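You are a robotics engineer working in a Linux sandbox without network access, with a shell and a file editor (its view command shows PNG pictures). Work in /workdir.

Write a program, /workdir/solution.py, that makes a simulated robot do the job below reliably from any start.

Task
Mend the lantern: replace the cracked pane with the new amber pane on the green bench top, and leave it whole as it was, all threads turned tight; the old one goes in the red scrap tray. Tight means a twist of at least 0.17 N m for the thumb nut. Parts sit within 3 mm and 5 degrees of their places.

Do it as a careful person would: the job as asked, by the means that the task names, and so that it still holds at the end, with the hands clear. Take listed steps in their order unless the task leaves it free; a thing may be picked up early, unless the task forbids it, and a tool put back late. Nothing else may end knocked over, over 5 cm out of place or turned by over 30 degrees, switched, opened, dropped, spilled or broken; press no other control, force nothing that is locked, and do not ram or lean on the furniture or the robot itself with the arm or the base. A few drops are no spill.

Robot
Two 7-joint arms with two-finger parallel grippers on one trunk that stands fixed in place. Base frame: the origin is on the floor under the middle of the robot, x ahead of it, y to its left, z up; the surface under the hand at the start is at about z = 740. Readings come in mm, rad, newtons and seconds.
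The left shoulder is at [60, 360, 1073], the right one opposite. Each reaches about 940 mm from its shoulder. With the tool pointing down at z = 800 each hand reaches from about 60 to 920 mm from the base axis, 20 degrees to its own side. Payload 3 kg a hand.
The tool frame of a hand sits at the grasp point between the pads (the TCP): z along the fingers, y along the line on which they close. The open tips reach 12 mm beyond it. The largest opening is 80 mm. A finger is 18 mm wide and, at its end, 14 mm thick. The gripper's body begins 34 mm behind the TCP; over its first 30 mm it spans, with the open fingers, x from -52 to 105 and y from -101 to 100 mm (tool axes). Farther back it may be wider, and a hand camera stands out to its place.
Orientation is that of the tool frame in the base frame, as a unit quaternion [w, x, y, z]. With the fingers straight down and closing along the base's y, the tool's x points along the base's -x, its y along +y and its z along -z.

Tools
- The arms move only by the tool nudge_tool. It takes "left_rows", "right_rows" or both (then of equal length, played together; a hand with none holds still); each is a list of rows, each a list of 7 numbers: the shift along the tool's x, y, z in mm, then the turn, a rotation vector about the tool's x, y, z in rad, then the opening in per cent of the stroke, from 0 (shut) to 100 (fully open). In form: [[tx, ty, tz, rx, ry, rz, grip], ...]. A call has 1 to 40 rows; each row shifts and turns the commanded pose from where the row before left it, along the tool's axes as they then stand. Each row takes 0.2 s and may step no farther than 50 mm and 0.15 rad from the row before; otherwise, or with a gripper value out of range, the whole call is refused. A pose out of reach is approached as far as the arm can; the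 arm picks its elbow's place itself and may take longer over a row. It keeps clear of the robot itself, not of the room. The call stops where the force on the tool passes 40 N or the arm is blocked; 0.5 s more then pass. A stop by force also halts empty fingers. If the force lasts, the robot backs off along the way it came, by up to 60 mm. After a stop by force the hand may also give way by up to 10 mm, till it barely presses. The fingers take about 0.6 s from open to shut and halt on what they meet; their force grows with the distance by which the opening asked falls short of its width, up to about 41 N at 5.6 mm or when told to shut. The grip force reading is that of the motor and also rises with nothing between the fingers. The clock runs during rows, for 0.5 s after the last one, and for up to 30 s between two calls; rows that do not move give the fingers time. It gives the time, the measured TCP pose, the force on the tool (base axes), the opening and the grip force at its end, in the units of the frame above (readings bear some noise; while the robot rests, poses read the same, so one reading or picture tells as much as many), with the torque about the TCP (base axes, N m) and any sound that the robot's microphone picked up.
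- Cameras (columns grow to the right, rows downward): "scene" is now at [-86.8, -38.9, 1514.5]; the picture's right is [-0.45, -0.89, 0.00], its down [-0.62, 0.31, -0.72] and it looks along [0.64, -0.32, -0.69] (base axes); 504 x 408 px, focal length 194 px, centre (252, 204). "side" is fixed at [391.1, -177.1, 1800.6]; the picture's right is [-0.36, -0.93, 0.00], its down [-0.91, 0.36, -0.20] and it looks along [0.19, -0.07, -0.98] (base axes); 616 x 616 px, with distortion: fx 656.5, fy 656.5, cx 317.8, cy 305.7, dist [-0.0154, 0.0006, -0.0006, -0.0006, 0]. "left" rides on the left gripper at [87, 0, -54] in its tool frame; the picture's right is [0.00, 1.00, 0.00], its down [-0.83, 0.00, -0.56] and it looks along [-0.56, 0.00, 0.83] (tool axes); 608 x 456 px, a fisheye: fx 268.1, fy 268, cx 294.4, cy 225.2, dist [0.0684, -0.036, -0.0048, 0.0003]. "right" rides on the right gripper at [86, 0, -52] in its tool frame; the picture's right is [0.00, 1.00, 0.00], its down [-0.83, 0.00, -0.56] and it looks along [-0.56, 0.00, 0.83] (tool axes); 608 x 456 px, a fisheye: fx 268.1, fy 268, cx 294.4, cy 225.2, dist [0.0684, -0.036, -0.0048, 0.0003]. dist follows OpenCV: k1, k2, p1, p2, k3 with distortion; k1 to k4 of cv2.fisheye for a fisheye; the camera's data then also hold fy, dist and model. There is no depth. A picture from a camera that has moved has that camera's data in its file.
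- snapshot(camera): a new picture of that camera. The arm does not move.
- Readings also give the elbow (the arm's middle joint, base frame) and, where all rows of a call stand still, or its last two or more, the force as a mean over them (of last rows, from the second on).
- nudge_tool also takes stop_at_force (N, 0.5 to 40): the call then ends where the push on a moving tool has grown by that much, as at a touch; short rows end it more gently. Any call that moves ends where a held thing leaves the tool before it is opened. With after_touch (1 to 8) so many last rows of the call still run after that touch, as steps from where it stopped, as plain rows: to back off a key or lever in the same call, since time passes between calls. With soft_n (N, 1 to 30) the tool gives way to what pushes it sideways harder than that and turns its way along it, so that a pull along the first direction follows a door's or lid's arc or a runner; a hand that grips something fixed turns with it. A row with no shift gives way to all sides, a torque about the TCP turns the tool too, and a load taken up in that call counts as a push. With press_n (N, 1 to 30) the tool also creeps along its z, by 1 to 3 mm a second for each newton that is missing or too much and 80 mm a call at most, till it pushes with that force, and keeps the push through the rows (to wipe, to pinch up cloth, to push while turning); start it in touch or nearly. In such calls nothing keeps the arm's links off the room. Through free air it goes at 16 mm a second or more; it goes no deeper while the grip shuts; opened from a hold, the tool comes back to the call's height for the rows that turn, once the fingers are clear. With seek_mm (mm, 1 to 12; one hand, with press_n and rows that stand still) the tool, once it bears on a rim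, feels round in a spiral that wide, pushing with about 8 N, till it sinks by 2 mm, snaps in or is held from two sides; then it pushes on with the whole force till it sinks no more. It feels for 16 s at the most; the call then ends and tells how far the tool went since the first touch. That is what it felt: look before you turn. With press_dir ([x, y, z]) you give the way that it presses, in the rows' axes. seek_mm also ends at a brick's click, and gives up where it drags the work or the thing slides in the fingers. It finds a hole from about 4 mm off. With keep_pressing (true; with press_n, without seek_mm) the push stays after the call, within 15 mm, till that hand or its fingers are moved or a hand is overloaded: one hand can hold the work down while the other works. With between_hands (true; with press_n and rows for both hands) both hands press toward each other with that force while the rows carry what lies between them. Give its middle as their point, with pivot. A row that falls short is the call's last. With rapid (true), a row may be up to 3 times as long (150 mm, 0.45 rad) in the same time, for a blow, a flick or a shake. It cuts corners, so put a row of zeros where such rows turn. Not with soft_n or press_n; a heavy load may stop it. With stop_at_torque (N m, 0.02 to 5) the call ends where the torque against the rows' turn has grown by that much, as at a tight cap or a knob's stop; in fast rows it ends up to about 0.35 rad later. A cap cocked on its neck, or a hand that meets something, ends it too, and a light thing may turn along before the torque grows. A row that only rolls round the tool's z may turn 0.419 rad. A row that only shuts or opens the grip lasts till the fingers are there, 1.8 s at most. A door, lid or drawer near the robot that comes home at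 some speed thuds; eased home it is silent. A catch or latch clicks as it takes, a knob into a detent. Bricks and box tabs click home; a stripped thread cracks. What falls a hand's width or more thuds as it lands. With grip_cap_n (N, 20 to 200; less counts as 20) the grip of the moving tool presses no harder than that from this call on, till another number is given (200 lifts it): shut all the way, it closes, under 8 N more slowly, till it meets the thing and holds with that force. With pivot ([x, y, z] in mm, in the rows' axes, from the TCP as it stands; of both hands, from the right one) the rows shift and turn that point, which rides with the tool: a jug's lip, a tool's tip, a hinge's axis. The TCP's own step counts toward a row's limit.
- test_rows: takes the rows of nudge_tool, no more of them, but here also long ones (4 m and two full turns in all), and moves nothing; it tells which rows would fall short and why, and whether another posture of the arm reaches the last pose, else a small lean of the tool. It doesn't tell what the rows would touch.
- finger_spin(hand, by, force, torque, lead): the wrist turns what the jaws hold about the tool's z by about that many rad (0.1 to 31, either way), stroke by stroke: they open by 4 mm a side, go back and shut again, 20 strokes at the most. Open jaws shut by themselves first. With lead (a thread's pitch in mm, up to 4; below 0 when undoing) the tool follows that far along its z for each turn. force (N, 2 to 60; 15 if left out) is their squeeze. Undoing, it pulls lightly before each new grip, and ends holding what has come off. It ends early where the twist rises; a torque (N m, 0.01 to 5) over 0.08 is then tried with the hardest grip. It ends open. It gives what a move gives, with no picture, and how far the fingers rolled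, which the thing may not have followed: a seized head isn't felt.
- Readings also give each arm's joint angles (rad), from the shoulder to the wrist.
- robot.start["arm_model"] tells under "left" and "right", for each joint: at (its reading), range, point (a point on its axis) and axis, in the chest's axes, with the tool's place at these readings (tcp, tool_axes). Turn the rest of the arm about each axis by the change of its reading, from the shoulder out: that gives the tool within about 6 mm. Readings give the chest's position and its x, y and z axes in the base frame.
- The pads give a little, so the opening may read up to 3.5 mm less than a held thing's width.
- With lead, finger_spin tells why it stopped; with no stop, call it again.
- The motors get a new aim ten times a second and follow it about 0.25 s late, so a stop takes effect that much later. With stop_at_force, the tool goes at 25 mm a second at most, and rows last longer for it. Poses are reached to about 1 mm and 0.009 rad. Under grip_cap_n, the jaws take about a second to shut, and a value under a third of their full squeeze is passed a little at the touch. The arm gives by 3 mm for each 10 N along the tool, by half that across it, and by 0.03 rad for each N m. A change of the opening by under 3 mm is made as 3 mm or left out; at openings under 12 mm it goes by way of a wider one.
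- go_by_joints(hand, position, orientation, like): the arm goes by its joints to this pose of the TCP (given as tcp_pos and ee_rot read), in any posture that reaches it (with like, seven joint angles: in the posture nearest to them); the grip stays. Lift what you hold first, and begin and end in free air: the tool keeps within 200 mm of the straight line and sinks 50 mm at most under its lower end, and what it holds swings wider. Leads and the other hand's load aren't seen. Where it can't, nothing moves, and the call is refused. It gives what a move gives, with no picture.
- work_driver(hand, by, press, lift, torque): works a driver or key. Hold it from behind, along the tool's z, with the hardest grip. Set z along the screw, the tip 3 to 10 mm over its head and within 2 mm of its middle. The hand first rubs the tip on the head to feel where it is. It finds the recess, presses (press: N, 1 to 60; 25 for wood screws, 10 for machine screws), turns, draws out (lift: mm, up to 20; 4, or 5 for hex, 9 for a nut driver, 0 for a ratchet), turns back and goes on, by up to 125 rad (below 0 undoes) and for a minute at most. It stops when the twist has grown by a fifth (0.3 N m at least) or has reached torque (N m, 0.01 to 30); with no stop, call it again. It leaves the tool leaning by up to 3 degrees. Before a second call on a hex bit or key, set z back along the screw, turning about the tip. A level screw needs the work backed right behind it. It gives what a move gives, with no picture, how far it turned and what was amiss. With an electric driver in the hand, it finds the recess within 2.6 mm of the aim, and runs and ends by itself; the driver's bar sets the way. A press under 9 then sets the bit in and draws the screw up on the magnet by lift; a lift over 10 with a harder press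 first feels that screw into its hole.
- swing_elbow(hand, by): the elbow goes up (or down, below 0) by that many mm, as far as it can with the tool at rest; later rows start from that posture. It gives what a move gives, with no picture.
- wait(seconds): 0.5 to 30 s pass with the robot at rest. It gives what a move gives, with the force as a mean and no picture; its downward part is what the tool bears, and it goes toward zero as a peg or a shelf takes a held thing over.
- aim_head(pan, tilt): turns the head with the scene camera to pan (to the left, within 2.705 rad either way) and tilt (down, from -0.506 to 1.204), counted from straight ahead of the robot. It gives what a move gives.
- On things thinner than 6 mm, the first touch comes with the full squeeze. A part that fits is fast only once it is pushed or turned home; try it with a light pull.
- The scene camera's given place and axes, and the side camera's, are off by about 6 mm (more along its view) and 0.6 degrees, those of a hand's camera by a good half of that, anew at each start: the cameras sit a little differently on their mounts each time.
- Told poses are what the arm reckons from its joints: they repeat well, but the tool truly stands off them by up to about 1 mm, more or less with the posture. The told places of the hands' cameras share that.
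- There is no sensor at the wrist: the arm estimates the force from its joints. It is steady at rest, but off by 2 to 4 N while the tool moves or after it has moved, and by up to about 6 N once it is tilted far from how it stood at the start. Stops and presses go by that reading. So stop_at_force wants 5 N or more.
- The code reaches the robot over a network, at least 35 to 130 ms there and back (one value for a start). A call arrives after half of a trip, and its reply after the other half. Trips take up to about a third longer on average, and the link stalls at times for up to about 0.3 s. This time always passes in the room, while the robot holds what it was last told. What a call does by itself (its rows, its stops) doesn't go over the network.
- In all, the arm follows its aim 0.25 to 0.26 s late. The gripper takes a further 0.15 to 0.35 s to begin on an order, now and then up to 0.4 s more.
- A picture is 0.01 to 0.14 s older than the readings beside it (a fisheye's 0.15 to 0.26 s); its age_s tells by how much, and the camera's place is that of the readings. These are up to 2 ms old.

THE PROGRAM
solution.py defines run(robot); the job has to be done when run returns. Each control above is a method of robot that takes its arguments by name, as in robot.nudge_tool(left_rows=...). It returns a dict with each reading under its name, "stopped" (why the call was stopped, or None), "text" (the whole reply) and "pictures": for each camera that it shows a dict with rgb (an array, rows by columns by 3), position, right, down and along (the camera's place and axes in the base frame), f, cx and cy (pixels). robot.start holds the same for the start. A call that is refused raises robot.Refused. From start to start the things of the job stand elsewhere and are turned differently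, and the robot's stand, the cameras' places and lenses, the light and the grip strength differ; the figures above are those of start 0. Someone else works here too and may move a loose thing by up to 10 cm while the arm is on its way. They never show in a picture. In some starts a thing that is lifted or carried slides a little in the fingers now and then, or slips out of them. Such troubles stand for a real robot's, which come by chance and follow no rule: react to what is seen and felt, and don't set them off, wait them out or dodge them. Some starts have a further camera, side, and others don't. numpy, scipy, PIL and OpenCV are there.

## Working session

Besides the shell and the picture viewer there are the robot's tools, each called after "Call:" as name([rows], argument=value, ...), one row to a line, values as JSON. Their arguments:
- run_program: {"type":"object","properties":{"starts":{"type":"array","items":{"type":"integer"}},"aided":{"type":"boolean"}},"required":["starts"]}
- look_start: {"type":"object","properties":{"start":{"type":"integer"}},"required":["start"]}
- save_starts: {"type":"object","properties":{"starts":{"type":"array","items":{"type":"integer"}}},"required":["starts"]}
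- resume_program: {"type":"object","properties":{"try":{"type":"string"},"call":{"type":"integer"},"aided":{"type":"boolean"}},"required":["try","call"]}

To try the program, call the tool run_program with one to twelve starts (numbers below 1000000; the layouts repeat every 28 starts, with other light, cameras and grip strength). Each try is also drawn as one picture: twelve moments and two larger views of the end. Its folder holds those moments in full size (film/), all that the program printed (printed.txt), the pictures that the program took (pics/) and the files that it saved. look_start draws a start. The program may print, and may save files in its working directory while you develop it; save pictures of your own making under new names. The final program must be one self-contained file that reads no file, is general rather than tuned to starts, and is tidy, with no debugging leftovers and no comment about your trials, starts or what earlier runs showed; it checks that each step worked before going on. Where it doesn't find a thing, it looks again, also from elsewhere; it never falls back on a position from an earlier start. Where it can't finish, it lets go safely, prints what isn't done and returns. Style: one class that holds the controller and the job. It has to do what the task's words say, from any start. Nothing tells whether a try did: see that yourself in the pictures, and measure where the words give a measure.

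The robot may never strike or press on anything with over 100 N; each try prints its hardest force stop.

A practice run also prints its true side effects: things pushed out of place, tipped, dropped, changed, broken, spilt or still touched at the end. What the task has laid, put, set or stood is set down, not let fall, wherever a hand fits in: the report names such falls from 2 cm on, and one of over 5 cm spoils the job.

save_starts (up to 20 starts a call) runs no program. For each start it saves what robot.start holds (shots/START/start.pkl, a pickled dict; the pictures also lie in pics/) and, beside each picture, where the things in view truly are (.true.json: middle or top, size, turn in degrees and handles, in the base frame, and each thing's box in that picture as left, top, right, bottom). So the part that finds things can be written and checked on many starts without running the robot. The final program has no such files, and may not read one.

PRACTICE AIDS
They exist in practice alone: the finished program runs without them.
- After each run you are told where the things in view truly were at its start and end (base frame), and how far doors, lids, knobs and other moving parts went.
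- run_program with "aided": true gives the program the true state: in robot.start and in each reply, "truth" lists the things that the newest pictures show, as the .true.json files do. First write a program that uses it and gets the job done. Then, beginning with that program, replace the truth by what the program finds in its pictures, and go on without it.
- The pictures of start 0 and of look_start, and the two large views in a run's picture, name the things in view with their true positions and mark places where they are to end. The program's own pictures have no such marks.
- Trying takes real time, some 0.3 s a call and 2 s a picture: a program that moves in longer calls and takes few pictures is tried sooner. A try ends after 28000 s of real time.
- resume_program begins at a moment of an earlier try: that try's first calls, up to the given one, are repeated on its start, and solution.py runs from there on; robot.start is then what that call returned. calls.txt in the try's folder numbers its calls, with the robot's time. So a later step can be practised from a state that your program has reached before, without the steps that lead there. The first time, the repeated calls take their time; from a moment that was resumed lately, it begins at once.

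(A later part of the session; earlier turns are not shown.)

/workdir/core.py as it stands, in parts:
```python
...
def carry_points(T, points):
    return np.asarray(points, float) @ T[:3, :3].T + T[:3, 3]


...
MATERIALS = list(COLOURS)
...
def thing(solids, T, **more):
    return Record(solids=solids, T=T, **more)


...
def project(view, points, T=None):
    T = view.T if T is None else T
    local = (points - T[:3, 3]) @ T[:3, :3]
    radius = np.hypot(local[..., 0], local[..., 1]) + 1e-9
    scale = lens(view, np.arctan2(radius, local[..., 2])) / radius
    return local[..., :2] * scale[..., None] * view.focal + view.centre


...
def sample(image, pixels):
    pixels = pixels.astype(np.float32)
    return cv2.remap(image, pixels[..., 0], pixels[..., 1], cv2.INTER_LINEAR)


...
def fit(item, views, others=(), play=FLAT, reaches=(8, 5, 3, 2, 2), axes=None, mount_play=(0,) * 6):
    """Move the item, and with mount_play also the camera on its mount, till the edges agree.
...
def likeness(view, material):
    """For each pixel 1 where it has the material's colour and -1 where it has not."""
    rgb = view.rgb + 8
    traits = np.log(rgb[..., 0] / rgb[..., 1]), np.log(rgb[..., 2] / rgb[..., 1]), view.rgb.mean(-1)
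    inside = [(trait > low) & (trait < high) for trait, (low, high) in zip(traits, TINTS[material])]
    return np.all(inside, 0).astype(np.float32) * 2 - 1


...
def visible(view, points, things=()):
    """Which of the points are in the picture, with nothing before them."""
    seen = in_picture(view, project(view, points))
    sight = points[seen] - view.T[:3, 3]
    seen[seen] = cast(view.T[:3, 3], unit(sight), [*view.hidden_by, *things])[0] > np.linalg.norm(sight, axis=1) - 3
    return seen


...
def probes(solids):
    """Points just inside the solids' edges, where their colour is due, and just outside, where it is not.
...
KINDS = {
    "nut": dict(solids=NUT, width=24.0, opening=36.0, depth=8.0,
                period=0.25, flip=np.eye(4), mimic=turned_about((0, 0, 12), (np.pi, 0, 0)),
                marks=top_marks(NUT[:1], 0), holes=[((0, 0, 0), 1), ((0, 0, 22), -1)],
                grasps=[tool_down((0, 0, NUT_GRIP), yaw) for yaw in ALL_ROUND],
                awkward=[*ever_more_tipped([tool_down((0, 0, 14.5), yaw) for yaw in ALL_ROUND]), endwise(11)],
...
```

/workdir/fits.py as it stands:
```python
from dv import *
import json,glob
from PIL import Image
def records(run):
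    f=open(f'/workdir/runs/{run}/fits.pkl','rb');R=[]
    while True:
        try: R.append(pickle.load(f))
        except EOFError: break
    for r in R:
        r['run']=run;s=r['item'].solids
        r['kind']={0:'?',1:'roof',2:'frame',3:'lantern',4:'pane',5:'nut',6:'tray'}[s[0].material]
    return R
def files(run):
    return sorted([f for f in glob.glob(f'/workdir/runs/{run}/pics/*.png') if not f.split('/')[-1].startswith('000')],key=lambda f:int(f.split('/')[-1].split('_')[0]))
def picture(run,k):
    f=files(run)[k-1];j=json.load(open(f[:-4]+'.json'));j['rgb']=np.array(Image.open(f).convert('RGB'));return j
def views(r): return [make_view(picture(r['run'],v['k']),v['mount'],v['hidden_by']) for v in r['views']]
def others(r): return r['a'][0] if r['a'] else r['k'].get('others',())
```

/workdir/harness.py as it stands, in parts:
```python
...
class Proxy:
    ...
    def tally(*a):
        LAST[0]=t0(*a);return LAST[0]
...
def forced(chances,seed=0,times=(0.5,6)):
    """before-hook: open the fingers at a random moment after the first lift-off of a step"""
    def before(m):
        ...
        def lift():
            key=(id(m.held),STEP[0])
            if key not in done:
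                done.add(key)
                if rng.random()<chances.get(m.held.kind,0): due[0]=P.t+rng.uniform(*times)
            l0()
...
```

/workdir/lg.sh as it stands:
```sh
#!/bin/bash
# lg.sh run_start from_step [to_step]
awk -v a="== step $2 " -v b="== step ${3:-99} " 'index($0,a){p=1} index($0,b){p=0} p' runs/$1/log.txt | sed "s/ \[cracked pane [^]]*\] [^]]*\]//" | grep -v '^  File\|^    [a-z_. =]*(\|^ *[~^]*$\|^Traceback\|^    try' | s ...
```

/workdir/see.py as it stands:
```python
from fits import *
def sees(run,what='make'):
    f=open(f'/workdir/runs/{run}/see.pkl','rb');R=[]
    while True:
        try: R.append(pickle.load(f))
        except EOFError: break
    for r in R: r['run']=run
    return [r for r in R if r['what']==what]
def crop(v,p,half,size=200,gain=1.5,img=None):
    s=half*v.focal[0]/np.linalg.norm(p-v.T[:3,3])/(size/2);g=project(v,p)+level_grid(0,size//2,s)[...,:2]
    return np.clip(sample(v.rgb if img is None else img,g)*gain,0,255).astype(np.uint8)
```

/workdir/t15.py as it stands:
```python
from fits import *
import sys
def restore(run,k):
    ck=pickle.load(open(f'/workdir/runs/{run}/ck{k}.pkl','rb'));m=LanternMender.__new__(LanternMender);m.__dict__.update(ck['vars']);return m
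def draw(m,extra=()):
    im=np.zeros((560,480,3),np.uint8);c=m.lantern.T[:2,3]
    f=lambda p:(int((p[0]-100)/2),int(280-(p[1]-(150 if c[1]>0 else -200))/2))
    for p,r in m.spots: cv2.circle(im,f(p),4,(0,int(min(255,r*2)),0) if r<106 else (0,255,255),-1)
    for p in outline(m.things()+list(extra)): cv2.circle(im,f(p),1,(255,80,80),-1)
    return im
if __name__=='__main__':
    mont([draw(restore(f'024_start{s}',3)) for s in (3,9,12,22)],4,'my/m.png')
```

```bash
cd /workdir && sed -i 's/if rng.random()<chances.get(m.held.kind,0)/if rng.random()<chances.get(STEP[0],chances.get(m.held.kind,0))/' harness.py && cat > solution.py <<'E'
import sys;sys.path.insert(0,"/workdir")
import harness
def run(robot):
    harness.run(robot,until=6,before=harness.forced({5:0.5,6:1.0}))
E
for r in 035_start10 035_start19; do grep -B12 "EXC Slipped" runs/$r/log.txt | cut -c1-160 | tail -13; done
```

```text
  #202 [429] 5 {'stop_at_force': 6} p[407.4, 212.9, 825.1] F[1.0, -0.6, -0.2] Mz0.06 w4.7 q7 -2.365
  #203 [431] 7 {'stop_at_force': 6} p[407.5, 212.9, 817.5] F[1.0, 0.4, 1.2] Mz-0.07 w4.7 q7 -2.412 row 7: force
  #204 [432] 3 {'stop_at_force': 6} p[407.3, 213.0, 817.5] F[0.3, 0.6, -0.1] Mz-0.09 w4.7 q7 -2.416 row 3: force
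  #205 [434] 1  p[407.4, 212.9, 817.5] F[0.9, -1.2, -0.7] Mz-0.05 w12.5 q7 -2.396
  #206 [436] 7  p[415.7, 180.2, 818.3] F[0.4, 0.0, -1.3] Mz0.0 w12.5 q7 -0.82
  #207 [437] 4  p[415.7, 180.4, 818.3] F[0.4, 0.1, -1.3] Mz-0.01 w4.7 q7 -0.822
  #208 snap
    pane_shift -0.0 true [-1.38  0.6  44.  ]
 > lift
  #209 [439] 5  p[415.6, 180.8, 854.6] F[0.3, -0.1, -1.3] Mz-0.03 w4.7 q7 -0.829
 > seat 
  #210 [441] 17  p[488.5, 194.2, 970.5] F[0.4, 0.4, -1.7] Mz-0.07 w0.0 q7 -0.494 heard: thud row 8: the held thing left the tool
EXC Slipped('the new pane slipped out of the fingers') put_on seat travel play
  #158 [347] 2 {'stop_at_force': 6} p[508.1, 157.7, 833.1] F[-1.0, -0.3, 0.9] Mz-0.02 w3.9 q7 1.775 row 2: force
  #159 [348] 11 {'stop_at_force': 6} p[507.8, 158.1, 833.1] F[-1.1, -0.3, 0.5] Mz-0.12 w3.9 q7 1.775 row 3: force
  #160 [349] 1  p[507.9, 158.0, 833.0] F[-0.7, -0.6, 0.5] Mz-0.1 w12.9 q7 1.78
  #161 [351] 8  p[524.1, 187.0, 819.2] F[-2.7, -0.5, -1.7] Mz-0.24 w12.9 q7 1.288
  #162 [353] 4  p[524.0, 186.8, 819.2] F[-2.8, -0.5, -1.6] Mz-0.24 w4.7 q7 1.29
    HELD off [-1.96 -3.86 -0.7 ] tilt 0 0
  #163 snap
    pane_shift -3.25 true [-4.33 -0.24 43.  ]
 > lift
  #164 [355] 5  p[524.3, 187.0, 855.3] F[-2.7, -1.0, -0.6] Mz-0.25 w4.7 q7 1.323
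 > seat 
  #165 [356] 23  p[523.3, 187.5, 970.8] F[-1.3, 0.1, -0.3] Mz-0.25 w0.0 q7 1.388 row 5: the held thing left the tool
EXC Slipped('the new pane slipped out of the fingers') put_on seat travel play
```

Call:
run_program(starts=[0,1,5,6,8,9,11,14,15,18,21,22], aided=true)

```text
start 0: the program ran to its end; ended at 612 s after 288 calls; force stops 0; side effects: none; picture: runs/051_start0/film.png
truly, at the start (base frame, mm): white lantern middle [621.0, -303.0, 807.0], turned -50.0 degrees; amber pane middle [588.0, -264.0, 795.0], turned 40.0 degrees; amber pane middle [620.0, -505.0, 791.0], turned -90.0 degrees; lantern frame middle [621.0, -303.0, 847.0], turned -50.0 degrees; lantern roof middle [621.0, -303.0, 878.0], turned -50.0 degrees; thumb nut middle [548.0, -297.0, 871.0], turned -50.0 degrees; thumb nut middle [695.0, -309.0, 871.0], turned -50.0 degrees; cracked pane middle [582.0, -337.0, 795.0], turned -50.0 degrees; red scrap tray top [480.0, -520.0, 744.0], turned -90.0 degrees; red scrap tray middle [480.0, -520.0, 752.0], turned -90.0 degrees
truly, at the end (base frame, mm): white lantern middle [624.0, -303.0, 807.0], turned -49.0 degrees; amber pane middle [663.0, -269.0, 795.0], turned -49.0 degrees; amber pane middle [589.0, -264.0, 795.0], turned 42.0 degrees; amber pane middle [658.0, -342.0, 795.0], turned 41.0 degrees; amber pane middle [585.0, -337.0, 795.0], turned -48.0 degrees; lantern frame middle [613.0, -71.0, 747.0], turned -45.0 degrees; lantern roof middle [486.0, -184.0, 764.0], turned -135.0 degrees; thumb nut middle [453.0, -312.0, 751.0], turned 15.0 degrees; thumb nut middle [502.0, -376.0, 751.0], turned -126.0 degrees; cracked pane middle [478.0, -526.0, 746.0], turned -14.0 degrees; red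 scrap tray top [480.0, -520.0, 744.0], turned -90.0 degrees; red scrap tray middle [480.0, -520.0, 752.0], turned -90.0 degrees; leaflet middle [815.0, -152.0, 885.0], turned -93.0 degrees
The lantern is mended.

start 1: the program ran to its end; ended at 567 s after 244 calls; force stops 0; side effects: none; picture: runs/051_start1/film.png
truly, at the start (base frame, mm): white lantern middle [561.0, -233.0, 807.0], turned -142.0 degrees; amber pane middle [520.0, -265.0, 795.0], turned -52.0 degrees; amber pane middle [620.0, -555.0, 791.0], turned -90.0 degrees; lantern frame middle [561.0, -233.0, 847.0], turned -142.0 degrees; lantern roof middle [561.0, -233.0, 878.0], turned -142.0 degrees; thumb nut middle [569.0, -160.0, 871.0], turned -142.0 degrees; thumb nut middle [552.0, -306.0, 871.0], turned -142.0 degrees; cracked pane middle [528.0, -192.0, 795.0], turned -142.0 degrees; red scrap tray top [480.0, -570.0, 744.0], turned -90.0 degrees; leaflet middle [772.0, -77.0, 885.0], turned -89.0 degrees; red scrap tray middle [480.0, -570.0, 752.0], turned -90.0 degrees
truly, at the end (base frame, mm): white lantern middle [560.0, -233.0, 807.0], turned -141.0 degrees; amber pane middle [593.0, -273.0, 795.0], turned -141.0 degrees; amber pane middle [600.0, -200.0, 795.0], turned -51.0 degrees; amber pane middle [519.0, -266.0, 795.0], turned -50.0 degrees; amber pane middle [526.0, -193.0, 795.0], turned 39.0 degrees; lantern frame middle [665.0, -384.0, 747.0], turned 60.0 degrees; lantern roof middle [505.0, -48.0, 764.0], turned 135.0 degrees; thumb nut middle [409.0, -257.0, 751.0], turned -124.0 degrees; thumb nut middle [458.0, -321.0, 751.0], turned -54.0 degrees; cracked pane middle [481.0, -563.0, 746.0], turned 165.0 degrees; red scrap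 tray top [480.0, -570.0, 744.0], turned -90.0 degrees; leaflet middle [772.0, -77.0, 885.0], turned -89.0 degrees; red scrap tray middle [480.0, -570.0, 752.0], turned -90.0 degrees
The lantern is mended.

start 5: the program ran to its end; ended at 520 s after 213 calls; force stops 0; side effects: ln cracked was dropped, not set down; picture: runs/051_start5/film.png
truly, at the start (base frame, mm): white lantern middle [610.0, 149.0, 807.0], turned -65.0 degrees; amber pane middle [588.0, 196.0, 795.0], turned 25.0 degrees; amber pane middle [632.0, 101.0, 795.0], turned 25.0 degrees; amber pane middle [866.0, -60.0, 791.0], turned -45.0 degrees; lantern frame middle [610.0, 149.0, 847.0], turned -65.0 degrees; lantern roof middle [610.0, 149.0, 878.0], turned -65.0 degrees; thumb nut middle [541.0, 174.0, 871.0], turned -65.0 degrees; thumb nut middle [679.0, 123.0, 871.0], turned -65.0 degrees; cracked pane middle [563.0, 127.0, 795.0], turned -65.0 degrees; red scrap tray top [694.0, -102.0, 744.0], turned 130.0 degrees; leaflet middle [682.0, 389.0, 885.0], turned -41.0 degrees; light switch rocker middle [520.0, 662.0, 1193.0], turned to 7.0 degrees (shut -7.0, open 7.0); red scrap tray middle [694.0, -102.0, 752.0], turned 130.0 degrees
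truly, at the end (base frame, mm): white lantern middle [611.0, 148.0, 807.0], turned -65.0 degrees; amber pane middle [659.0, 170.0, 795.0], turned -65.0 degrees; amber pane middle [589.0, 195.0, 795.0], turned 25.0 degrees; amber pane middle [634.0, 101.0, 795.0], turned 25.0 degrees; amber pane middle [866.0, -60.0, 791.0], turned -45.0 degrees; lantern frame middle [394.0, 172.0, 747.0], turned -45.0 degrees; lantern roof middle [491.0, 301.0, 764.0], turned -45.0 degrees; thumb nut middle [602.0, -4.0, 751.0], turned 166.0 degrees; thumb nut middle [522.0, 11.0, 751.0], turned 124.0 degrees; cracked pane middle [564.0, 126.0, 795.0], turned -64.0 degrees; red scrap tray top [694.0, -102.0, 744.0], turned 130.0 degrees; light switch rocker middle [520.0, 662.0, 1193.0], turned to 7.0 degrees (shut -7.0, open 7.0); leaflet middle [682.0, 389.0, 885.0], turned -41.0 degrees
truly, parts that move: light switch rocker turns from -7 (shut) to 7 (open) degrees: 7 at the start, 7 to 7 on the way, 7 at the end
Stopped: the cracked pane lies where the fingers can't get round it. Not done: put the cracked pane in the tray, put in the new pane.

start 6: the program ran to its end; ended at 529 s after 245 calls; force stops 0; side effects: none; picture: runs/051_start6/film.png
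truly, at the start (base frame, mm): white lantern middle [635.0, -247.0, 807.0], turned -119.0 degrees; amber pane middle [661.0, -201.0, 795.0], turned -29.0 degrees; amber pane middle [610.0, -292.0, 795.0], turned -29.0 degrees; amber pane middle [620.0, -555.0, 791.0], turned -90.0 degrees; lantern frame middle [635.0, -247.0, 847.0], turned -119.0 degrees; lantern roof middle [635.0, -247.0, 878.0], turned -119.0 degrees; thumb nut middle [615.0, -176.0, 871.0], turned -119.0 degrees; thumb nut middle [655.0, -317.0, 871.0], turned -119.0 degrees; cracked pane middle [590.0, -221.0, 795.0], turned -119.0 degrees; red scrap tray top [483.0, -490.0, 744.0], turned -20.0 degrees; red scrap tray middle [483.0, -490.0, 752.0], turned -20.0 degrees; leaflet middle [825.0, -91.0, 885.0], turned -90.0 degrees
truly, at the end (base frame, mm): white lantern middle [635.0, -247.0, 807.0], turned -118.0 degrees; amber pane middle [681.0, -272.0, 795.0], turned -118.0 degrees; amber pane middle [660.0, -200.0, 795.0], turned -28.0 degrees; amber pane middle [611.0, -293.0, 795.0], turned -28.0 degrees; amber pane middle [590.0, -222.0, 795.0], turned 62.0 degrees; lantern frame middle [611.0, -30.0, 747.0], turned 60.0 degrees; lantern roof middle [483.0, -221.0, 764.0], turned -120.0 degrees; thumb nut middle [629.0, -398.0, 751.0], turned -12.0 degrees; thumb nut middle [564.0, -367.0, 751.0], turned -16.0 degrees; cracked pane middle [478.0, -501.0, 746.0], turned 160.0 degrees; red scrap tray top [481.0, -495.0, 744.0], turned -20.0 degrees; leaflet middle [825.0, -91.0, 885.0], turned -90.0 degrees; red scrap tray middle [481.0, -495.0, 752.0], turned -20.0 degrees
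The lantern is mended.

start 8: the program ran to its end; ended at 430 s after 207 calls; force stops 0; side effects: none; picture: runs/051_start8/film.png
truly, at the start (base frame, mm): white lantern middle [569.0, 240.0, 807.0], turned -90.0 degrees; amber pane middle [569.0, 292.0, 795.0], turned 0.0 degrees; amber pane middle [569.0, 188.0, 795.0], turned 0.0 degrees; amber pane middle [866.0, 11.0, 791.0], turned -45.0 degrees; lantern frame middle [569.0, 240.0, 847.0], turned -90.0 degrees; lantern roof middle [569.0, 240.0, 878.0], turned -90.0 degrees; thumb nut middle [517.0, 293.0, 871.0], turned -90.0 degrees; thumb nut middle [621.0, 188.0, 871.0], turned -90.0 degrees; cracked pane middle [517.0, 241.0, 795.0], turned -90.0 degrees; red scrap tray top [699.0, -25.0, 744.0], turned -135.0 degrees; leaflet middle [711.0, 419.0, 885.0], turned -38.0 degrees; red scrap tray middle [699.0, -25.0, 752.0], turned -135.0 degrees
truly, at the end (base frame, mm): white lantern middle [568.0, 240.0, 807.0], turned -89.0 degrees; amber pane middle [621.0, 241.0, 795.0], turned -89.0 degrees; amber pane middle [568.0, 292.0, 795.0], turned 1.0 degrees; amber pane middle [569.0, 188.0, 795.0], turned 1.0 degrees; amber pane middle [516.0, 239.0, 795.0], turned -89.0 degrees; lantern frame middle [721.0, 184.0, 747.0], turned 90.0 degrees; lantern roof middle [402.0, 281.0, 764.0], turned -90.0 degrees; thumb nut middle [578.0, 89.0, 751.0], turned 130.0 degrees; thumb nut middle [514.0, 104.0, 751.0], turned 127.0 degrees; cracked pane middle [699.0, -23.0, 746.0], turned -31.0 degrees; red scrap tray top [699.0, -25.0, 744.0], turned -135.0 degrees; leaflet middle [711.0, 419.0, 885.0], turned -38.0 degrees; red scrap tray middle [699.0, -25.0, 752.0], turned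 -135.0 degrees
The lantern is mended.

start 9: the program ran to its end; ended at 382 s after 160 calls; force stops 1, the hardest at 40 N; side effects: ln cracked was dropped, not set down; picture: runs/051_start9/film.png
truly, at the start (base frame, mm): white lantern middle [669.0, 48.0, 807.0], turned -33.0 degrees; amber pane middle [626.0, 76.0, 795.0], turned 57.0 degrees; amber pane middle [866.0, -60.0, 791.0], turned -45.0 degrees; lantern frame middle [669.0, 48.0, 847.0], turned -33.0 degrees; lantern roof middle [669.0, 48.0, 878.0], turned -33.0 degrees; thumb nut middle [597.0, 33.0, 871.0], turned -33.0 degrees; thumb nut middle [741.0, 63.0, 871.0], turned -33.0 degrees; cracked pane middle [641.0, 4.0, 795.0], turned -33.0 degrees; red scrap tray top [778.0, -170.0, 744.0], turned -45.0 degrees; leaflet middle [670.0, 388.0, 885.0], turned -48.0 degrees; light switch rocker middle [520.0, 662.0, 1193.0], turned to 7.0 degrees (shut -7.0, open 7.0); red scrap tray middle [778.0, -170.0, 752.0], turned -45.0 degrees
truly, at the end (base frame, mm): white lantern middle [669.0, 48.0, 807.0], turned -32.0 degrees; amber pane middle [696.0, 92.0, 795.0], turned -32.0 degrees; amber pane middle [625.0, 76.0, 795.0], turned 58.0 degrees; amber pane middle [713.0, 20.0, 795.0], turned 58.0 degrees; amber pane middle [866.0, -60.0, 791.0], turned -45.0 degrees; lantern frame middle [390.0, 263.0, 747.0], turned -30.0 degrees; lantern roof middle [533.0, 168.0, 764.0], turned -30.0 degrees; thumb nut middle [485.0, 55.0, 751.0], turned 107.0 degrees; thumb nut middle [517.0, -9.0, 751.0], turned 129.0 degrees; cracked pane middle [620.0, -48.0, 750.0], turned -85.0 degrees; red scrap tray top [778.0, -170.0, 744.0], turned -45.0 degrees; leaflet middle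 [670.0, 388.0, 885.0], turned -48.0 degrees
truly, parts that move: light switch rocker turns from -7 (shut) to 7 (open) degrees: 7 at the start, 7 to 7 on the way, 7 at the end
Stopped: the cracked pane lies where the fingers can't get round it. Not done: put the cracked pane in the tray, put in the new pane.

start 11: the program ran to its end; ended at 488 s after 222 calls; force stops 0; side effects: none; picture: runs/051_start11/film.png
truly, at the start (base frame, mm): white lantern middle [668.0, 91.0, 807.0], turned -89.0 degrees; amber pane middle [666.0, 143.0, 795.0], turned 1.0 degrees; amber pane middle [669.0, 39.0, 795.0], turned 1.0 degrees; amber pane middle [866.0, 11.0, 791.0], turned -45.0 degrees; lantern frame middle [668.0, 91.0, 847.0], turned -89.0 degrees; lantern roof middle [668.0, 91.0, 878.0], turned -89.0 degrees; thumb nut middle [614.0, 142.0, 871.0], turned -89.0 degrees; thumb nut middle [721.0, 40.0, 871.0], turned -89.0 degrees; cracked pane middle [615.0, 90.0, 795.0], turned -89.0 degrees; red scrap tray top [778.0, -99.0, 744.0], turned -45.0 degrees; leaflet middle [697.0, 407.0, 885.0], turned -52.0 degrees; red scrap tray middle [778.0, -99.0, 752.0], turned -45.0 degrees
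truly, at the end (base frame, mm): white lantern middle [669.0, 90.0, 807.0], turned -89.0 degrees; amber pane middle [721.0, 91.0, 795.0], turned -89.0 degrees; amber pane middle [668.0, 143.0, 795.0], turned 1.0 degrees; amber pane middle [669.0, 39.0, 795.0], turned 1.0 degrees; amber pane middle [624.0, -63.0, 742.0], turned -105.0 degrees; lantern frame middle [484.0, 355.0, 747.0], turned -90.0 degrees; lantern roof middle [500.0, 178.0, 764.0], turned -90.0 degrees; thumb nut middle [628.0, 226.0, 751.0], turned -7.0 degrees; thumb nut middle [532.0, 66.0, 751.0], turned 94.0 degrees; cracked pane middle [777.0, -99.0, 746.0], turned -75.0 degrees; red scrap tray top [779.0, -100.0, 744.0], turned -45.0 degrees; leaflet middle [697.0, 407.0, 885.0], turned -52.0 degrees
Stopped: the new pane lies where the fingers can't get round it. Not done: put in the new pane.

start 14: the program ran to its end; ended at 571 s after 241 calls; force stops 0; side effects: none; picture: runs/051_start14/film.png
truly, at the start (base frame, mm): white lantern middle [539.0, -212.0, 807.0], turned -75.0 degrees; amber pane middle [525.0, -162.0, 795.0], turned 15.0 degrees; amber pane middle [552.0, -262.0, 795.0], turned 15.0 degrees; amber pane middle [570.0, -555.0, 791.0], turned -90.0 degrees; lantern frame middle [539.0, -212.0, 847.0], turned -75.0 degrees; lantern roof middle [539.0, -212.0, 878.0], turned -75.0 degrees; thumb nut middle [475.0, -176.0, 871.0], turned -75.0 degrees; thumb nut middle [602.0, -248.0, 871.0], turned -75.0 degrees; cracked pane middle [488.0, -226.0, 795.0], turned -75.0 degrees; red scrap tray top [445.0, -496.0, 744.0], turned 168.0 degrees; leaflet middle [734.0, -123.0, 885.0], turned -89.0 degrees; red scrap tray middle [445.0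, -496.0, 752.0], turned 168.0 degrees; light switch rocker middle [835.0, 200.0, 1193.0], turned to 7.0 degrees (shut -7.0, open 7.0)
truly, at the end (base frame, mm): white lantern middle [539.0, -210.0, 807.0], turned -73.0 degrees; amber pane middle [589.0, -195.0, 795.0], turned -73.0 degrees; amber pane middle [524.0, -161.0, 795.0], turned 17.0 degrees; amber pane middle [553.0, -260.0, 795.0], turned 17.0 degrees; amber pane middle [570.0, -555.0, 791.0], turned -90.0 degrees; lantern frame middle [691.0, -444.0, 747.0], turned -180.0 degrees; lantern roof middle [498.0, -28.0, 764.0], turned -90.0 degrees; thumb nut middle [387.0, -188.0, 751.0], turned -20.0 degrees; thumb nut middle [563.0, -347.0, 751.0], turned -139.0 degrees; cracked pane middle [489.0, -226.0, 795.0], turned -73.0 degrees; red scrap tray top [445.0, -496.0, 744.0], turned 168.0 degrees; red scrap tray middle [445.0, -496.0, 752.0], turned 168.0 degrees
truly, parts that move: light switch rocker turns from -7 (shut) to 7 (open) degrees: 7 at the start, 7 to 7 on the way, 7 at the end
Stopped: the cracked pane can't be found. Not done: put the cracked pane in the tray, put in the new pane.

start 15: the program ran to its end; ended at 555 s after 252 calls; force stops 0; side effects: ln cracked was dropped, not set down; picture: runs/051_start15/film.png
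truly, at the start (base frame, mm): white lantern middle [593.0, -220.0, 807.0], turned -61.0 degrees; amber pane middle [568.0, -175.0, 795.0], turned 29.0 degrees; amber pane middle [570.0, -605.0, 791.0], turned -90.0 degrees; lantern frame middle [593.0, -220.0, 847.0], turned -61.0 degrees; lantern roof middle [593.0, -220.0, 878.0], turned -61.0 degrees; thumb nut middle [522.0, -200.0, 871.0], turned -61.0 degrees; thumb nut middle [664.0, -240.0, 871.0], turned -61.0 degrees; cracked pane middle [547.0, -246.0, 795.0], turned -61.0 degrees; red scrap tray top [423.0, -524.0, 744.0], turned -47.0 degrees; red scrap tray middle [423.0, -524.0, 752.0], turned -47.0 degrees; leaflet middle [769.0, -150.0, 885.0], turned -90.0 degrees
truly, at the end (base frame, mm): white lantern middle [592.0, -219.0, 807.0], turned -59.0 degrees; amber pane middle [637.0, -193.0, 795.0], turned -59.0 degrees; amber pane middle [566.0, -174.0, 795.0], turned 31.0 degrees; amber pane middle [619.0, -264.0, 795.0], turned 31.0 degrees; amber pane middle [570.0, -605.0, 791.0], turned -90.0 degrees; lantern frame middle [505.0, -68.0, 747.0], turned -60.0 degrees; lantern roof middle [426.0, -276.0, 764.0], turned -60.0 degrees; thumb nut middle [537.0, -372.0, 751.0], turned 4.0 degrees; thumb nut middle [602.0, -372.0, 751.0], turned -138.0 degrees; cracked pane middle [547.0, -245.0, 795.0], turned -59.0 degrees; red scrap tray top [423.0, -524.0, 744.0], turned -47.0 degrees; red scrap tray middle [423.0, -524.0, 752.0], turned -47.0 degrees
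Stopped: the cracked pane lies where the fingers can't get round it. Not done: put the cracked pane in the tray, put in the new pane.

start 18: the program ran to its end; ended at 593 s after 280 calls; force stops 0; side effects: none; picture: runs/051_start18/film.png
truly, at the start (base frame, mm): white lantern middle [634.0, 257.0, 807.0], turned -36.0 degrees; amber pane middle [592.0, 288.0, 795.0], turned 54.0 degrees; amber pane middle [902.0, -25.0, 791.0], turned -45.0 degrees; lantern frame middle [634.0, 257.0, 847.0], turned -36.0 degrees; lantern roof middle [634.0, 257.0, 878.0], turned -36.0 degrees; thumb nut middle [561.0, 246.0, 871.0], turned -36.0 degrees; thumb nut middle [707.0, 268.0, 871.0], turned -36.0 degrees; cracked pane middle [603.0, 215.0, 795.0], turned -36.0 degrees; red scrap tray top [711.0, 24.0, 744.0], turned 119.0 degrees; light switch rocker middle [555.0, 697.0, 1193.0], turned to 7.0 degrees (shut -7.0, open 7.0); leaflet middle [748.0, 407.0, 885.0], turned -42.0 degrees
truly, at the end (base frame, mm): white lantern middle [634.0, 256.0, 807.0], turned -35.0 degrees; amber pane middle [664.0, 299.0, 795.0], turned -35.0 degrees; amber pane middle [591.0, 286.0, 795.0], turned 55.0 degrees; amber pane middle [676.0, 226.0, 795.0], turned 55.0 degrees; amber pane middle [920.0, -40.0, 766.0], turned -119.0 degrees; lantern frame middle [514.0, 120.0, 747.0], turned -45.0 degrees; lantern roof middle [498.0, 377.0, 764.0], turned -45.0 degrees; thumb nut middle [402.0, 296.0, 751.0], turned 118.0 degrees; thumb nut middle [450.0, 247.0, 751.0], turned 97.0 degrees; cracked pane middle [714.0, 28.0, 746.0], turned -31.0 degrees; red scrap tray top [713.0, 26.0, 744.0], turned 119.0 degrees
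truly, parts that move: light switch rocker turns from -7 (shut) to 7 (open) degrees: 7 at the start, 7 to 7 on the way, 7 at the end
Stopped: the new pane can't be found. Not done: put in the new pane.

start 21: the program ran to its end; ended at 468 s after 209 calls; force stops 0; side effects: ln cracked was dropped, not set down; picture: runs/051_start21/film.png
truly, at the start (base frame, mm): white lantern middle [588.0, -133.0, 807.0], turned -29.0 degrees; amber pane middle [614.0, -88.0, 795.0], turned -29.0 degrees; amber pane middle [543.0, -108.0, 795.0], turned 61.0 degrees; amber pane middle [620.0, -505.0, 791.0], turned -90.0 degrees; lantern frame middle [588.0, -133.0, 847.0], turned -29.0 degrees; lantern roof middle [588.0, -133.0, 878.0], turned -29.0 degrees; thumb nut middle [518.0, -153.0, 871.0], turned -29.0 degrees; thumb nut middle [659.0, -114.0, 871.0], turned -29.0 degrees; cracked pane middle [563.0, -179.0, 795.0], turned -29.0 degrees; red scrap tray top [491.0, -456.0, 744.0], turned -126.0 degrees; red scrap tray middle [491.0, -456.0, 752.0], turned -126.0 degrees; leaflet middle [795.0, -50.0, 885.0], turned -95.0 degrees
truly, at the end (base frame, mm): white lantern middle [590.0, -137.0, 807.0], turned -27.0 degrees; amber pane middle [614.0, -90.0, 795.0], turned -27.0 degrees; amber pane middle [544.0, -112.0, 795.0], turned 63.0 degrees; amber pane middle [637.0, -160.0, 795.0], turned 63.0 degrees; amber pane middle [567.0, -183.0, 795.0], turned -27.0 degrees; lantern frame middle [678.0, -351.0, 747.0], turned -31.0 degrees; lantern roof middle [484.0, 35.0, 764.0], turned -135.0 degrees; thumb nut middle [438.0, -126.0, 751.0], turned 30.0 degrees; thumb nut middle [518.0, -255.0, 751.0], turned -145.0 degrees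; cracked pane middle [494.0, -426.0, 746.0], turned -33.0 degrees; red scrap tray top [491.0, -456.0, 744.0], turned -125.0 degrees; leaflet middle [795.0, -50.0, 885.0], turned -95.0 degrees; red scrap tray middle [491.0, -456.0, 752.0], turned -125.0 degrees
The lantern is mended.

start 22: the program ran to its end; ended at 402 s after 174 calls; force stops 0; side effects: none; picture: runs/051_start22/film.png
truly, at the start (base frame, mm): white lantern middle [440.0, -191.0, 807.0], turned -88.0 degrees; amber pane middle [438.0, -139.0, 795.0], turned 2.0 degrees; amber pane middle [441.0, -243.0, 795.0], turned 2.0 degrees; amber pane middle [570.0, -505.0, 791.0], turned -90.0 degrees; lantern frame middle [440.0, -191.0, 847.0], turned -88.0 degrees; lantern roof middle [440.0, -191.0, 878.0], turned -88.0 degrees; thumb nut middle [386.0, -141.0, 871.0], turned -88.0 degrees; thumb nut middle [493.0, -242.0, 871.0], turned -88.0 degrees; cracked pane middle [388.0, -193.0, 795.0], turned -88.0 degrees; red scrap tray top [448.0, -467.0, 744.0], turned -14.0 degrees; leaflet middle [703.0, -61.0, 885.0], turned -79.0 degrees; red scrap tray middle [448.0, -467.0, 752.0], turned -14.0 degrees
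truly, at the end (base frame, mm): white lantern middle [440.0, -192.0, 807.0], turned -87.0 degrees; amber pane middle [492.0, -189.0, 795.0], turned -87.0 degrees; amber pane middle [437.0, -141.0, 795.0], turned 3.0 degrees; amber pane middle [443.0, -244.0, 795.0], turned 3.0 degrees; amber pane middle [496.0, -342.0, 754.0], turned -28.0 degrees; lantern frame middle [592.0, -327.0, 747.0], turned -135.0 degrees; lantern roof middle [432.0, -8.0, 764.0], turned -90.0 degrees; thumb nut middle [544.0, -71.0, 751.0], turned -57.0 degrees; thumb nut middle [431.0, -327.0, 751.0], turned 44.0 degrees; cracked pane middle [452.0, -453.0, 746.0], turned 166.0 degrees; red scrap tray top [448.0, -467.0, 744.0], turned -14.0 degrees; red scrap tray middle [448.0, -467.0, 752.0], turned -14.0 degrees
Stopped: the new pane lies where the fingers can't get round it. Not done: put in the new pane.
```

```bash
cd /workdir && python sm.py 051 14 | cut -c1-900; grep -h FORCED runs/051_*/log.txt
```

```text
start0 5#192:trayF | 5#208:pane z794 e160.1 t2/0 q1.2 | T0.05 L0.07 | 5#214:off [-3.48 11.37 1.4 ] tilt 0 0 | 5#221:off [-3.36 12.06 0.2 ] tilt 0 0 | 6#264:pane z782 e1.3 t6/7 q1.59 | T0.05 L0.12 
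start1 5#144:trayF | 5#160:pane z872 e1.5 t9/9 q1.3 | T0.15 L0.01 | 6#216:pane z849 e1.9 t46/46 q1.32 | T0.75 L0.29 
start5 5#141:trayF | 
    5#157:MADE pane 4 False best (1.09,0.26) TRUE [([866,-60,791],-45,0)] | 
    5#171:MADE pane 4 False best (1,0.29) TRUE [([866,-60,791],-45,0)] | 
    5#187:MADE pane 4 False best (1,0.25) TRUE [([866,-60,791],-45,0)] | 
    5#203:MADE pane 4 False best (0.99,0.24) TRUE [([866,-60,791],-45,0)] | 5#211:pane z792 e352.1 t90/0 q1.17 | 5#211:("the cracked pane lies where the fingers can't get ro 
start6 5#145:trayF | 5#161:pane z794 e325.5 t1/0 q1.17 | T0.20 L0.20 | 5#168:off [ 9.43 -5.62 0.64] tilt 0 0 | 5#175:off [ 9.14 -5.23 5.2 ] tilt 0 0 | 5#180:off [-4.44 -2.68 4.84] tilt 38 38 | 6#218:pane z806 e1.1 t68/68 q1.48 | T0.85 L0.34 
start8 T0.40 L0.40 | 6#181:pane z783 e2.4 t4/0 q2.22 | T0.05 L0.02 | 6#195:off [-5.44 1.22 -0. ] tilt 0 0 
start9 4#122:STOP40 | 5#144:trayF | 5#158:pane z749 e1.5 t86/86 q1.89 | 5#158:("the cracked pane lies where the fingers can't get ro 
start11 5#143:trayF | 5#159:pane z809 e1.2 t52/53 q1.45 | T0.20 L0.75 | T0.40 L0.40 | 6#220:pane z742 e1.1 t90/90 q1.77 | 6#220:("the new pane lies where the fingers can't get round 
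start14 4#138:off [-0.27 0.7 -6.47] tilt 1 0 | 5#161:trayF | 
    5#177:MADE pane 4 False best (0.9,0.39) TRUE [([570,-555,791],-90,0)] | 
    5#191:MADE pane 4 False best (1.04,0.41) TRUE [([570,-555,791],-90,0)] | 
    5#207:MADE pane 4 False best (1.08,0.34) TRUE [([570,-555,791],-90,0)] | 
    5#223:MADE pane 4 False best (1.09,0.4) TRUE [([570,-555,791],-90,0)] | 
    5#239:MADE pane 4 False best (1.02,0.38) TRUE [([570,-555,791],-90,0)] 
start15 3#166:off [-0.95 -0.72 -4.9 ] tilt 1 0 | 5#204:trayF | 
    5#220:MADE pane 4 False best (1.06,0.38) TRUE [([570,-605,791],-90,0)] | 
    5#234:MADE pane 4 False best (1.09,0.32) TRUE [([570,-605,791],-90,0)] | 5#250:pane z791 e359.1 t90/0 q1.16 | 5#250:("the cracked pane lies where the fingers can't get ro 
start18 5#179:trayF | 
    5#195:MADE pane 4 False best (1.05,0.38) TRUE [([902,-25,791],-45,0)] | 5#209:pane z794 e373.6 t1/0 q1.16 | T0.00 L0.01 | 5#215:off [-5.89 5.54 1.62] tilt 0 0 | 5#222:off [-6.57 6.27 -0.3 ] tilt 0 0 | T0.70 L0.70 | 
    6#264:MADE pane 3 False best (0.34,0.12) TRUE [([920,-40,766],-119,90),([714,28,746],-31,90)] | 
    6#278:MADE pane 3 False best (0.64,0.34) TRUE [([920,-40,766],-119,90),([714,28,746],-31,90)] 
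start21 6#184:pane z794 e247.8 t0/90 q1.24 | T0.00 L0.00 
start22 6#172:pane z753 e1.1 t79/79 q1.78 | 6#172:("the new pane lies where the fingers can't get round 
  FORCED drop pane (584.0,-338.6,909.4 yaw131.6 tilt0.2)
  FORCED drop pane (584.4,-337.4,971.6 yaw131.8 tilt0.3)
  FORCED drop pane (524.4,-222.1,1000.8 yaw-145.3 tilt3.0)
  FORCED drop pane (527.8,-191.4,972.1 yaw-140.8 tilt0.4)
  FORCED drop pane (665.8,30.3,949.2 yaw140.5 tilt12.6)
  FORCED drop pane (616.7,35.8,969.8 yaw145.0 tilt23.1)
  FORCED drop pane (489.1,-225.5,893.2 yaw106.8 tilt0.2)
  FORCED drop pane (546.5,-244.4,971.7 yaw120.4 tilt0.4)
  FORCED drop pane (603.3,213.7,963.4 yaw145.3 tilt0.2)
  FORCED drop pane (877.0,-0.3,909.3 yaw134.9 tilt40.0)
  FORCED drop pane (515.8,-374.2,879.4 yaw157.6 tilt28.1)
  FORCED drop pane (565.6,-182.5,971.7 yaw153.3 tilt0.2)
  FORCED drop pane (483.3,-357.9,970.6 yaw177.6 tilt0.3)
  FORCED drop pane (563.2,126.4,971.1 yaw115.3 tilt0.1)
  FORCED drop pane (589.8,-222.3,877.6 yaw-118.0 tilt0.4)
  FORCED drop pane (620.6,-553.5,971.3 yaw90.5 tilt0.2)
  FORCED drop pane (401.4,160.3,847.8 yaw165.1 tilt23.0)
  FORCED drop pane (699.7,-78.2,941.2 yaw102.1 tilt19.0)
```

```bash
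cd /workdir && cat t36.py | head -40; cat > t41.py <<'E'
from see import *
from t15 import restore
import os
for run in sorted(os.listdir('runs')):
    if not run.startswith(('051','048')): continue
    if not os.path.exists(f'runs/{run}/see.pkl'): continue
    m=restore(run,1);n=0
    for r in sees(run):
        if r['kind']=='nut': continue
        L=r['things'][1];part={'pane':m.old_pane,'roof':m.roof,'frame':m.frame}[r['kind']];T=L.T@part.home
        if np.linalg.norm(r['place'][:2]-T[:2,3])>130: continue
        n+=1
        if n>3: break
        V=views(r);sol=KINDS[r['kind']]['solids'];c=carry_points(T,(0,0,{'roof':24,'frame':7,'pane':43.5}[r['kind']]))
        tr=any(np.linalg.norm(np.array(t['centre'])-c)<5 for t in r['truth'] if r['kind'] in t['name'] and 'centre' in t)
        pts,w=probes(sol);f=fit(thing(sol,T),V,r['things'][1:],(1,1,1,0.005,0.005,0.01),(3,2,2))
        P=carry_points(T,pts);v=tally(V,sol,r['things'],P)
        inner=P[w>0];seen=[visible(x,inner,r['things'][1:]) for x in V]
        like=np.concatenate([sample(likeness(x,MATERIALS[sol[0].material]),project(x,inner)[None])[0][s] for x,s in zip(V,seen)])
        print(run,r['kind'],'SEATED' if tr else '-',f'share {f.share:.2f} n{f.count} vote {v@w:.2f} like {like.mean():.2f}')
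E
python t41.py
```

```text
from see import *
import core,os
H={'nut':11,'roof':24,'frame':7,'pane':43.5}
def redo(r,verbose=False):
    V=views(r);kind=r['kind'];part=new_part(kind,'x');others=r['things'][1:];inner,w=probes(part.solids)
    t=time.time();G=tumbled_poses(V,part.solids,r['things'],r['place'])
    if kind!='pane': G=[others[0].T@(upright(52,52,120,0) if kind=='nut' else pose((0,0,SEAT[kind])))]+G
    F=[fit(thing(part.solids,T),V,others,LOOSE) for g in G for T in (g,g@part.mimic)]
    votes=tally(V,part.solids,r['things'],np.array([carry_points(f.T,inner) for f in F]))@w
    holes=[hole_evidence(V,thing(part.solids,f.T),part.holes,others) for f in F]
    tr=min([t for t in r['truth'] if kind in t['name'] and 'centre' in t] or [dict(centre=[0,0,0],tilt=-1)],key=lambda t:np.linalg.norm(t['centre']-r['place']))
    rows=sorted(zip(votes,holes,F),key=lambda e:-(e[0]+e[1]+e[2].share));out=[];seen=[]
    for v,h,f in rows:
        e=np.linalg.norm(carry_points(f.T,(0,0,H[kind]))-tr['centre']);tl=np.degrees(tilt_of(f.T))
        if kind in('frame','pane'): tl=min(tl,180-tl)
        if any(abs(e-a)<1 and abs(tl-b)<8 and abs(h-c)<.1 for a,b,c in seen): continue
        seen.append((e,tl,h));out.append(f'e{e:.1f} t{tl:.0f} v{v:.2f} s{f.share:.2f} h{h:.2f}')
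    print(r['run'],r['views'][-1]['n'],kind,'true tilt',tr['tilt'],'|',' | '.join(out[:2]),f'{time.time()-t:.0f}s')
    return rows[0][2].T
if __name__=='__main__':
    for run in sys.argv[1:]:
      if os.environ.get("K"):
        for r in sees(run):
            if r["kind"]==os.environ["K"] and min([np.linalg.norm(t["centre"]-r["place"]) for t in r["truth"] if r["kind"] in t["name"] and "centre" in t] or [999])<80: redo(r)
      else:
        for r in sees(run)[:int(os.environ.get("N",99))]: redo(r)
048_start12 roof - share 0.25 n221 vote 0.49 like 0.40
048_start29 roof - share 0.44 n318 vote 0.56 like 0.66
048_start29 frame - share 0.15 n232 vote -0.21 like -0.47
048_start29 roof SEATED share 0.71 n538 vote 0.89 like 0.87
048_start4 frame SEATED share 0.75 n1187 vote 0.84 like 0.82
051_start0 pane SEATED share 0.83 n183 vote 0.21 like 0.15
051_start0 pane - share 0.14 n39 vote -0.14 like -0.74
051_start1 pane - share 0.17 n37 vote -0.08 like -0.27
051_start1 pane - share 0.13 n42 vote -0.12 like -0.53
051_start11 pane - share 0.08 n27 vote -0.03 like -0.33
051_start14 pane SEATED share 0.56 n124 vote 0.24 like 0.19
051_start14 pane SEATED share 0.61 n135 vote 0.21 like 0.10
051_start14 pane SEATED share 0.61 n135 vote 0.26 like 0.20
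051_start15 pane SEATED share 0.75 n163 vote 0.22 like 0.14
051_start15 pane SEATED share 0.68 n212 vote 0.22 like 0.09
051_start15 pane SEATED share 0.84 n183 vote 0.23 like 0.16
051_start18 pane SEATED share 0.79 n176 vote 0.22 like 0.10
051_start18 pane SEATED share 0.86 n189 vote 0.21 like 0.09
051_start21 pane - share 0.12 n40 vote 0.08 like -0.33
051_start5 pane SEATED share 0.80 n175 vote 0.13 like -0.07
051_start5 pane SEATED share 0.69 n166 vote 0.14 like 0.07
051_start5 pane SEATED share 0.77 n252 vote 0.12 like -0.12
051_start6 pane SEATED share 0.77 n175 vote 0.18 like 0.01
051_start8 pane - share 0.10 n32 vote -0.22 like -0.11
051_start9 pane - share 0.16 n48 vote -0.13 like -0.52
```

```bash
cd /workdir && W=260 ./lg.sh 051_start9 4 5 | head -30; W=200 ./lg.sh 051_start18 6 | grep -v "snap\|w2[12]" | head -30
```

```text
== step 4 take off the frame call 112 t 277 real 358 cpu 14
 > take the frame
  #113 [280] 13  p[640.4, 2.9, 901.1] F[0.2, 0.3, 0.7] Mz-0.1 w41.8 q7 0.042
  #114 snap
    fit white lantern 1v share 0.67 n374 (668.8,47.9,740.0 147.8) moved[0.05 0.02 0.  ] err[-0.24 -0.15  0.  ] -0.2
  #115 [282] 3  p[640.9, 3.6, 879.5] F[0.6, 0.6, 1.2] Mz-0.05 w41.8 q7 0.038
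  #116 [284] 6 SF p[640.7, 3.9, 853.8] F[1.1, -1.3, 2.8] Mz0.06 w41.8 q7 0.042
  #117 [286] 1  p[640.7, 3.8, 853.8] F[0.8, -1.1, 4.1] Mz0.07 w23.2 q7 0.042
 > lift
  #118 [288] 7  p[640.8, 3.3, 906.1] F[0.7, -0.2, 1.6] Mz-0.13 w23.2 q7 0.035
 > park
  #119 [293] 20  p[362.8, 218.9, 783.3] F[1.5, -1.0, -0.1] Mz-0.1 w23.2 q7 -0.009
  #120 snap
 > check_hold 
    fit frame 1v share 0.78 n224 (389.1,263.5,769.7 149.6 tilt0.2) moved[-0.1  -0.11  0.17] err[0.12 0.52 0.7 ] -0.4
    fit frame 1v share 0.78 n224 (389.2,263.5,769.7 149.7 tilt0.2) moved[-0.07 -0.12  0.14] err[0.15 0.51 0.66] -0.3
    fit frame 1v share 0.78 n223 (389.2,263.5,769.6 149.7 tilt0.3) moved[-0.04 -0.12  4.1 ] err[0.18 0.5  0.63] -0.3
    fit frame 1v share 0.31 n92 (388.4,261.9,763.6 149.6 tilt6.3) moved[-0.84 -1.76  2.03] err[-0.17 -0.48 -5.49] -0.4
    fit frame 1v share 0.27 n78 (388.9,261.8,760.0 149.8 tilt3.0) moved[-0.31 -1.88  2.44] err[ 0.16 -0.96 -9.04] -0.2
    hold [-0.25 51.85 13.5 ] [-0.005, -0.001, 0.001]
  #121 [295] 5 SF p[363.5, 218.8, 762.6] F[0.7, -0.4, 1.3] Mz0.05 w23.2 q7 0.012
  #122 [297] 7 SF p[363.3, 218.4, 754.3] F[1.7, -0.3, 0.8] Mz0.05 w23.2 q7 0.014 stops so far: 1, the hardest at 40 N row 7: the force on the tool passed its limit at 40 N (the readings are from after the stop)
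  #123 [298] 3 SF p[363.5, 218.3, 754.0] F[0.6, -1.1, 3.0] Mz-0.04 w23.2 q7 0.016 stops so far: 1, the hardest at 40 N row 3: force
 > let_go
  #124 [300] 1  p[363.4, 218.2, 754.0] F[1.8, -1.2, 1.5] Mz-0.02 w42.2 q7 0.016 stops so far: 1, the hardest at 40 N
  #125 [301] 6  p[363.3, 219.4, 788.7] F[0.6, 0.3, 2.4] Mz0.0 w42.2 q7 -0.009 stops so far: 1, the hardest at 40 N
  #126 snap
    fit frame 1v share 0.77 n255 (389.2,262.9,740.4 150.2 tilt0.2) moved[-0.25 -0.26  0.  ] err[-0.79 -0.12  0.4 ] 0.2
 > set_right the frame
== step 6 put in the new pane call 241 t 506 real 551 cpu 29
 > take the new pane
    awkward tip0.70 lean0.70 cam-0.64 G[-33.  -0.  77.] stretch713 cpu0.1
    fit pane 1v share 0.74 n187 (900.6,-23.8,748.0 -44.9) moved[-0.12 -0.46  0.  ] err[-1.36  1.23  0.5 ] 0.1
  #248 [514] 1  p[876.2, -0.2, 824.6] F[1.2, 1.8, 3.6] Mz-0.4 w4.7 q7 -0.846
 > lift
  #249 [515] 5  p[876.8, -0.3, 860.9] F[0.2, 0.9, 0.3] Mz-0.22 w4.7 q7 -0.843
 > regrasp
  #251 [518] 3  p[877.0, -0.3, 909.3] F[0.8, 0.6, 3.1] Mz-0.3 w14.4 q7 -0.82
  FORCED drop pane (877.0,-0.3,909.3 134.9 tilt40.0)
EXC Slipped('forced') put_on pick_up regrasp set_down travel follow play
 > recover
 > find the new pane 
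    fit white lantern 3v share 0.72 n1126 (633.3,256.0,740.0 145.2) moved[-0.18  0.15  0.  ] err[-0.71  0.04  0.  ] 0.2
    sightings 3 [[915.0, -5.0, 785.0], [859.0, 65.0, 876.0], [936.0, -124.0, 743.0]]
    MADE pane 3 False best (0.34, 0.12) TRUE [([920.0, -40.0, 766.0], -119.0, 90), ([714.0, 28.0, 746.0], -31.0, 90)]
    fit white lantern 4v share 0.64 n998 (632.9,256.8,740.0 145.1) moved[-0.39  0.77  0.  ] err[-1.11  0.81  0.  ] 0.1
    sightings 4 [[896.0, -38.0, 785.0], [1015.0, -17.0, 743.0], [819.0, -10.0, 883.0]]
    MADE pane 3 False best (0.64, 0.34) TRUE [([920.0, -40.0, 766.0], -119.0, 90), ([714.0, 28.0, 746.0], -31.0, 90)]
 > give_up
  #280 [593] 21  p[350.3, 331.0, 1119.1] F[-0.5, 0.5, 0.0] Mz-0.27 w80.0 q7 0.246
== end call 280 t 593 real 629 cpu 39
```

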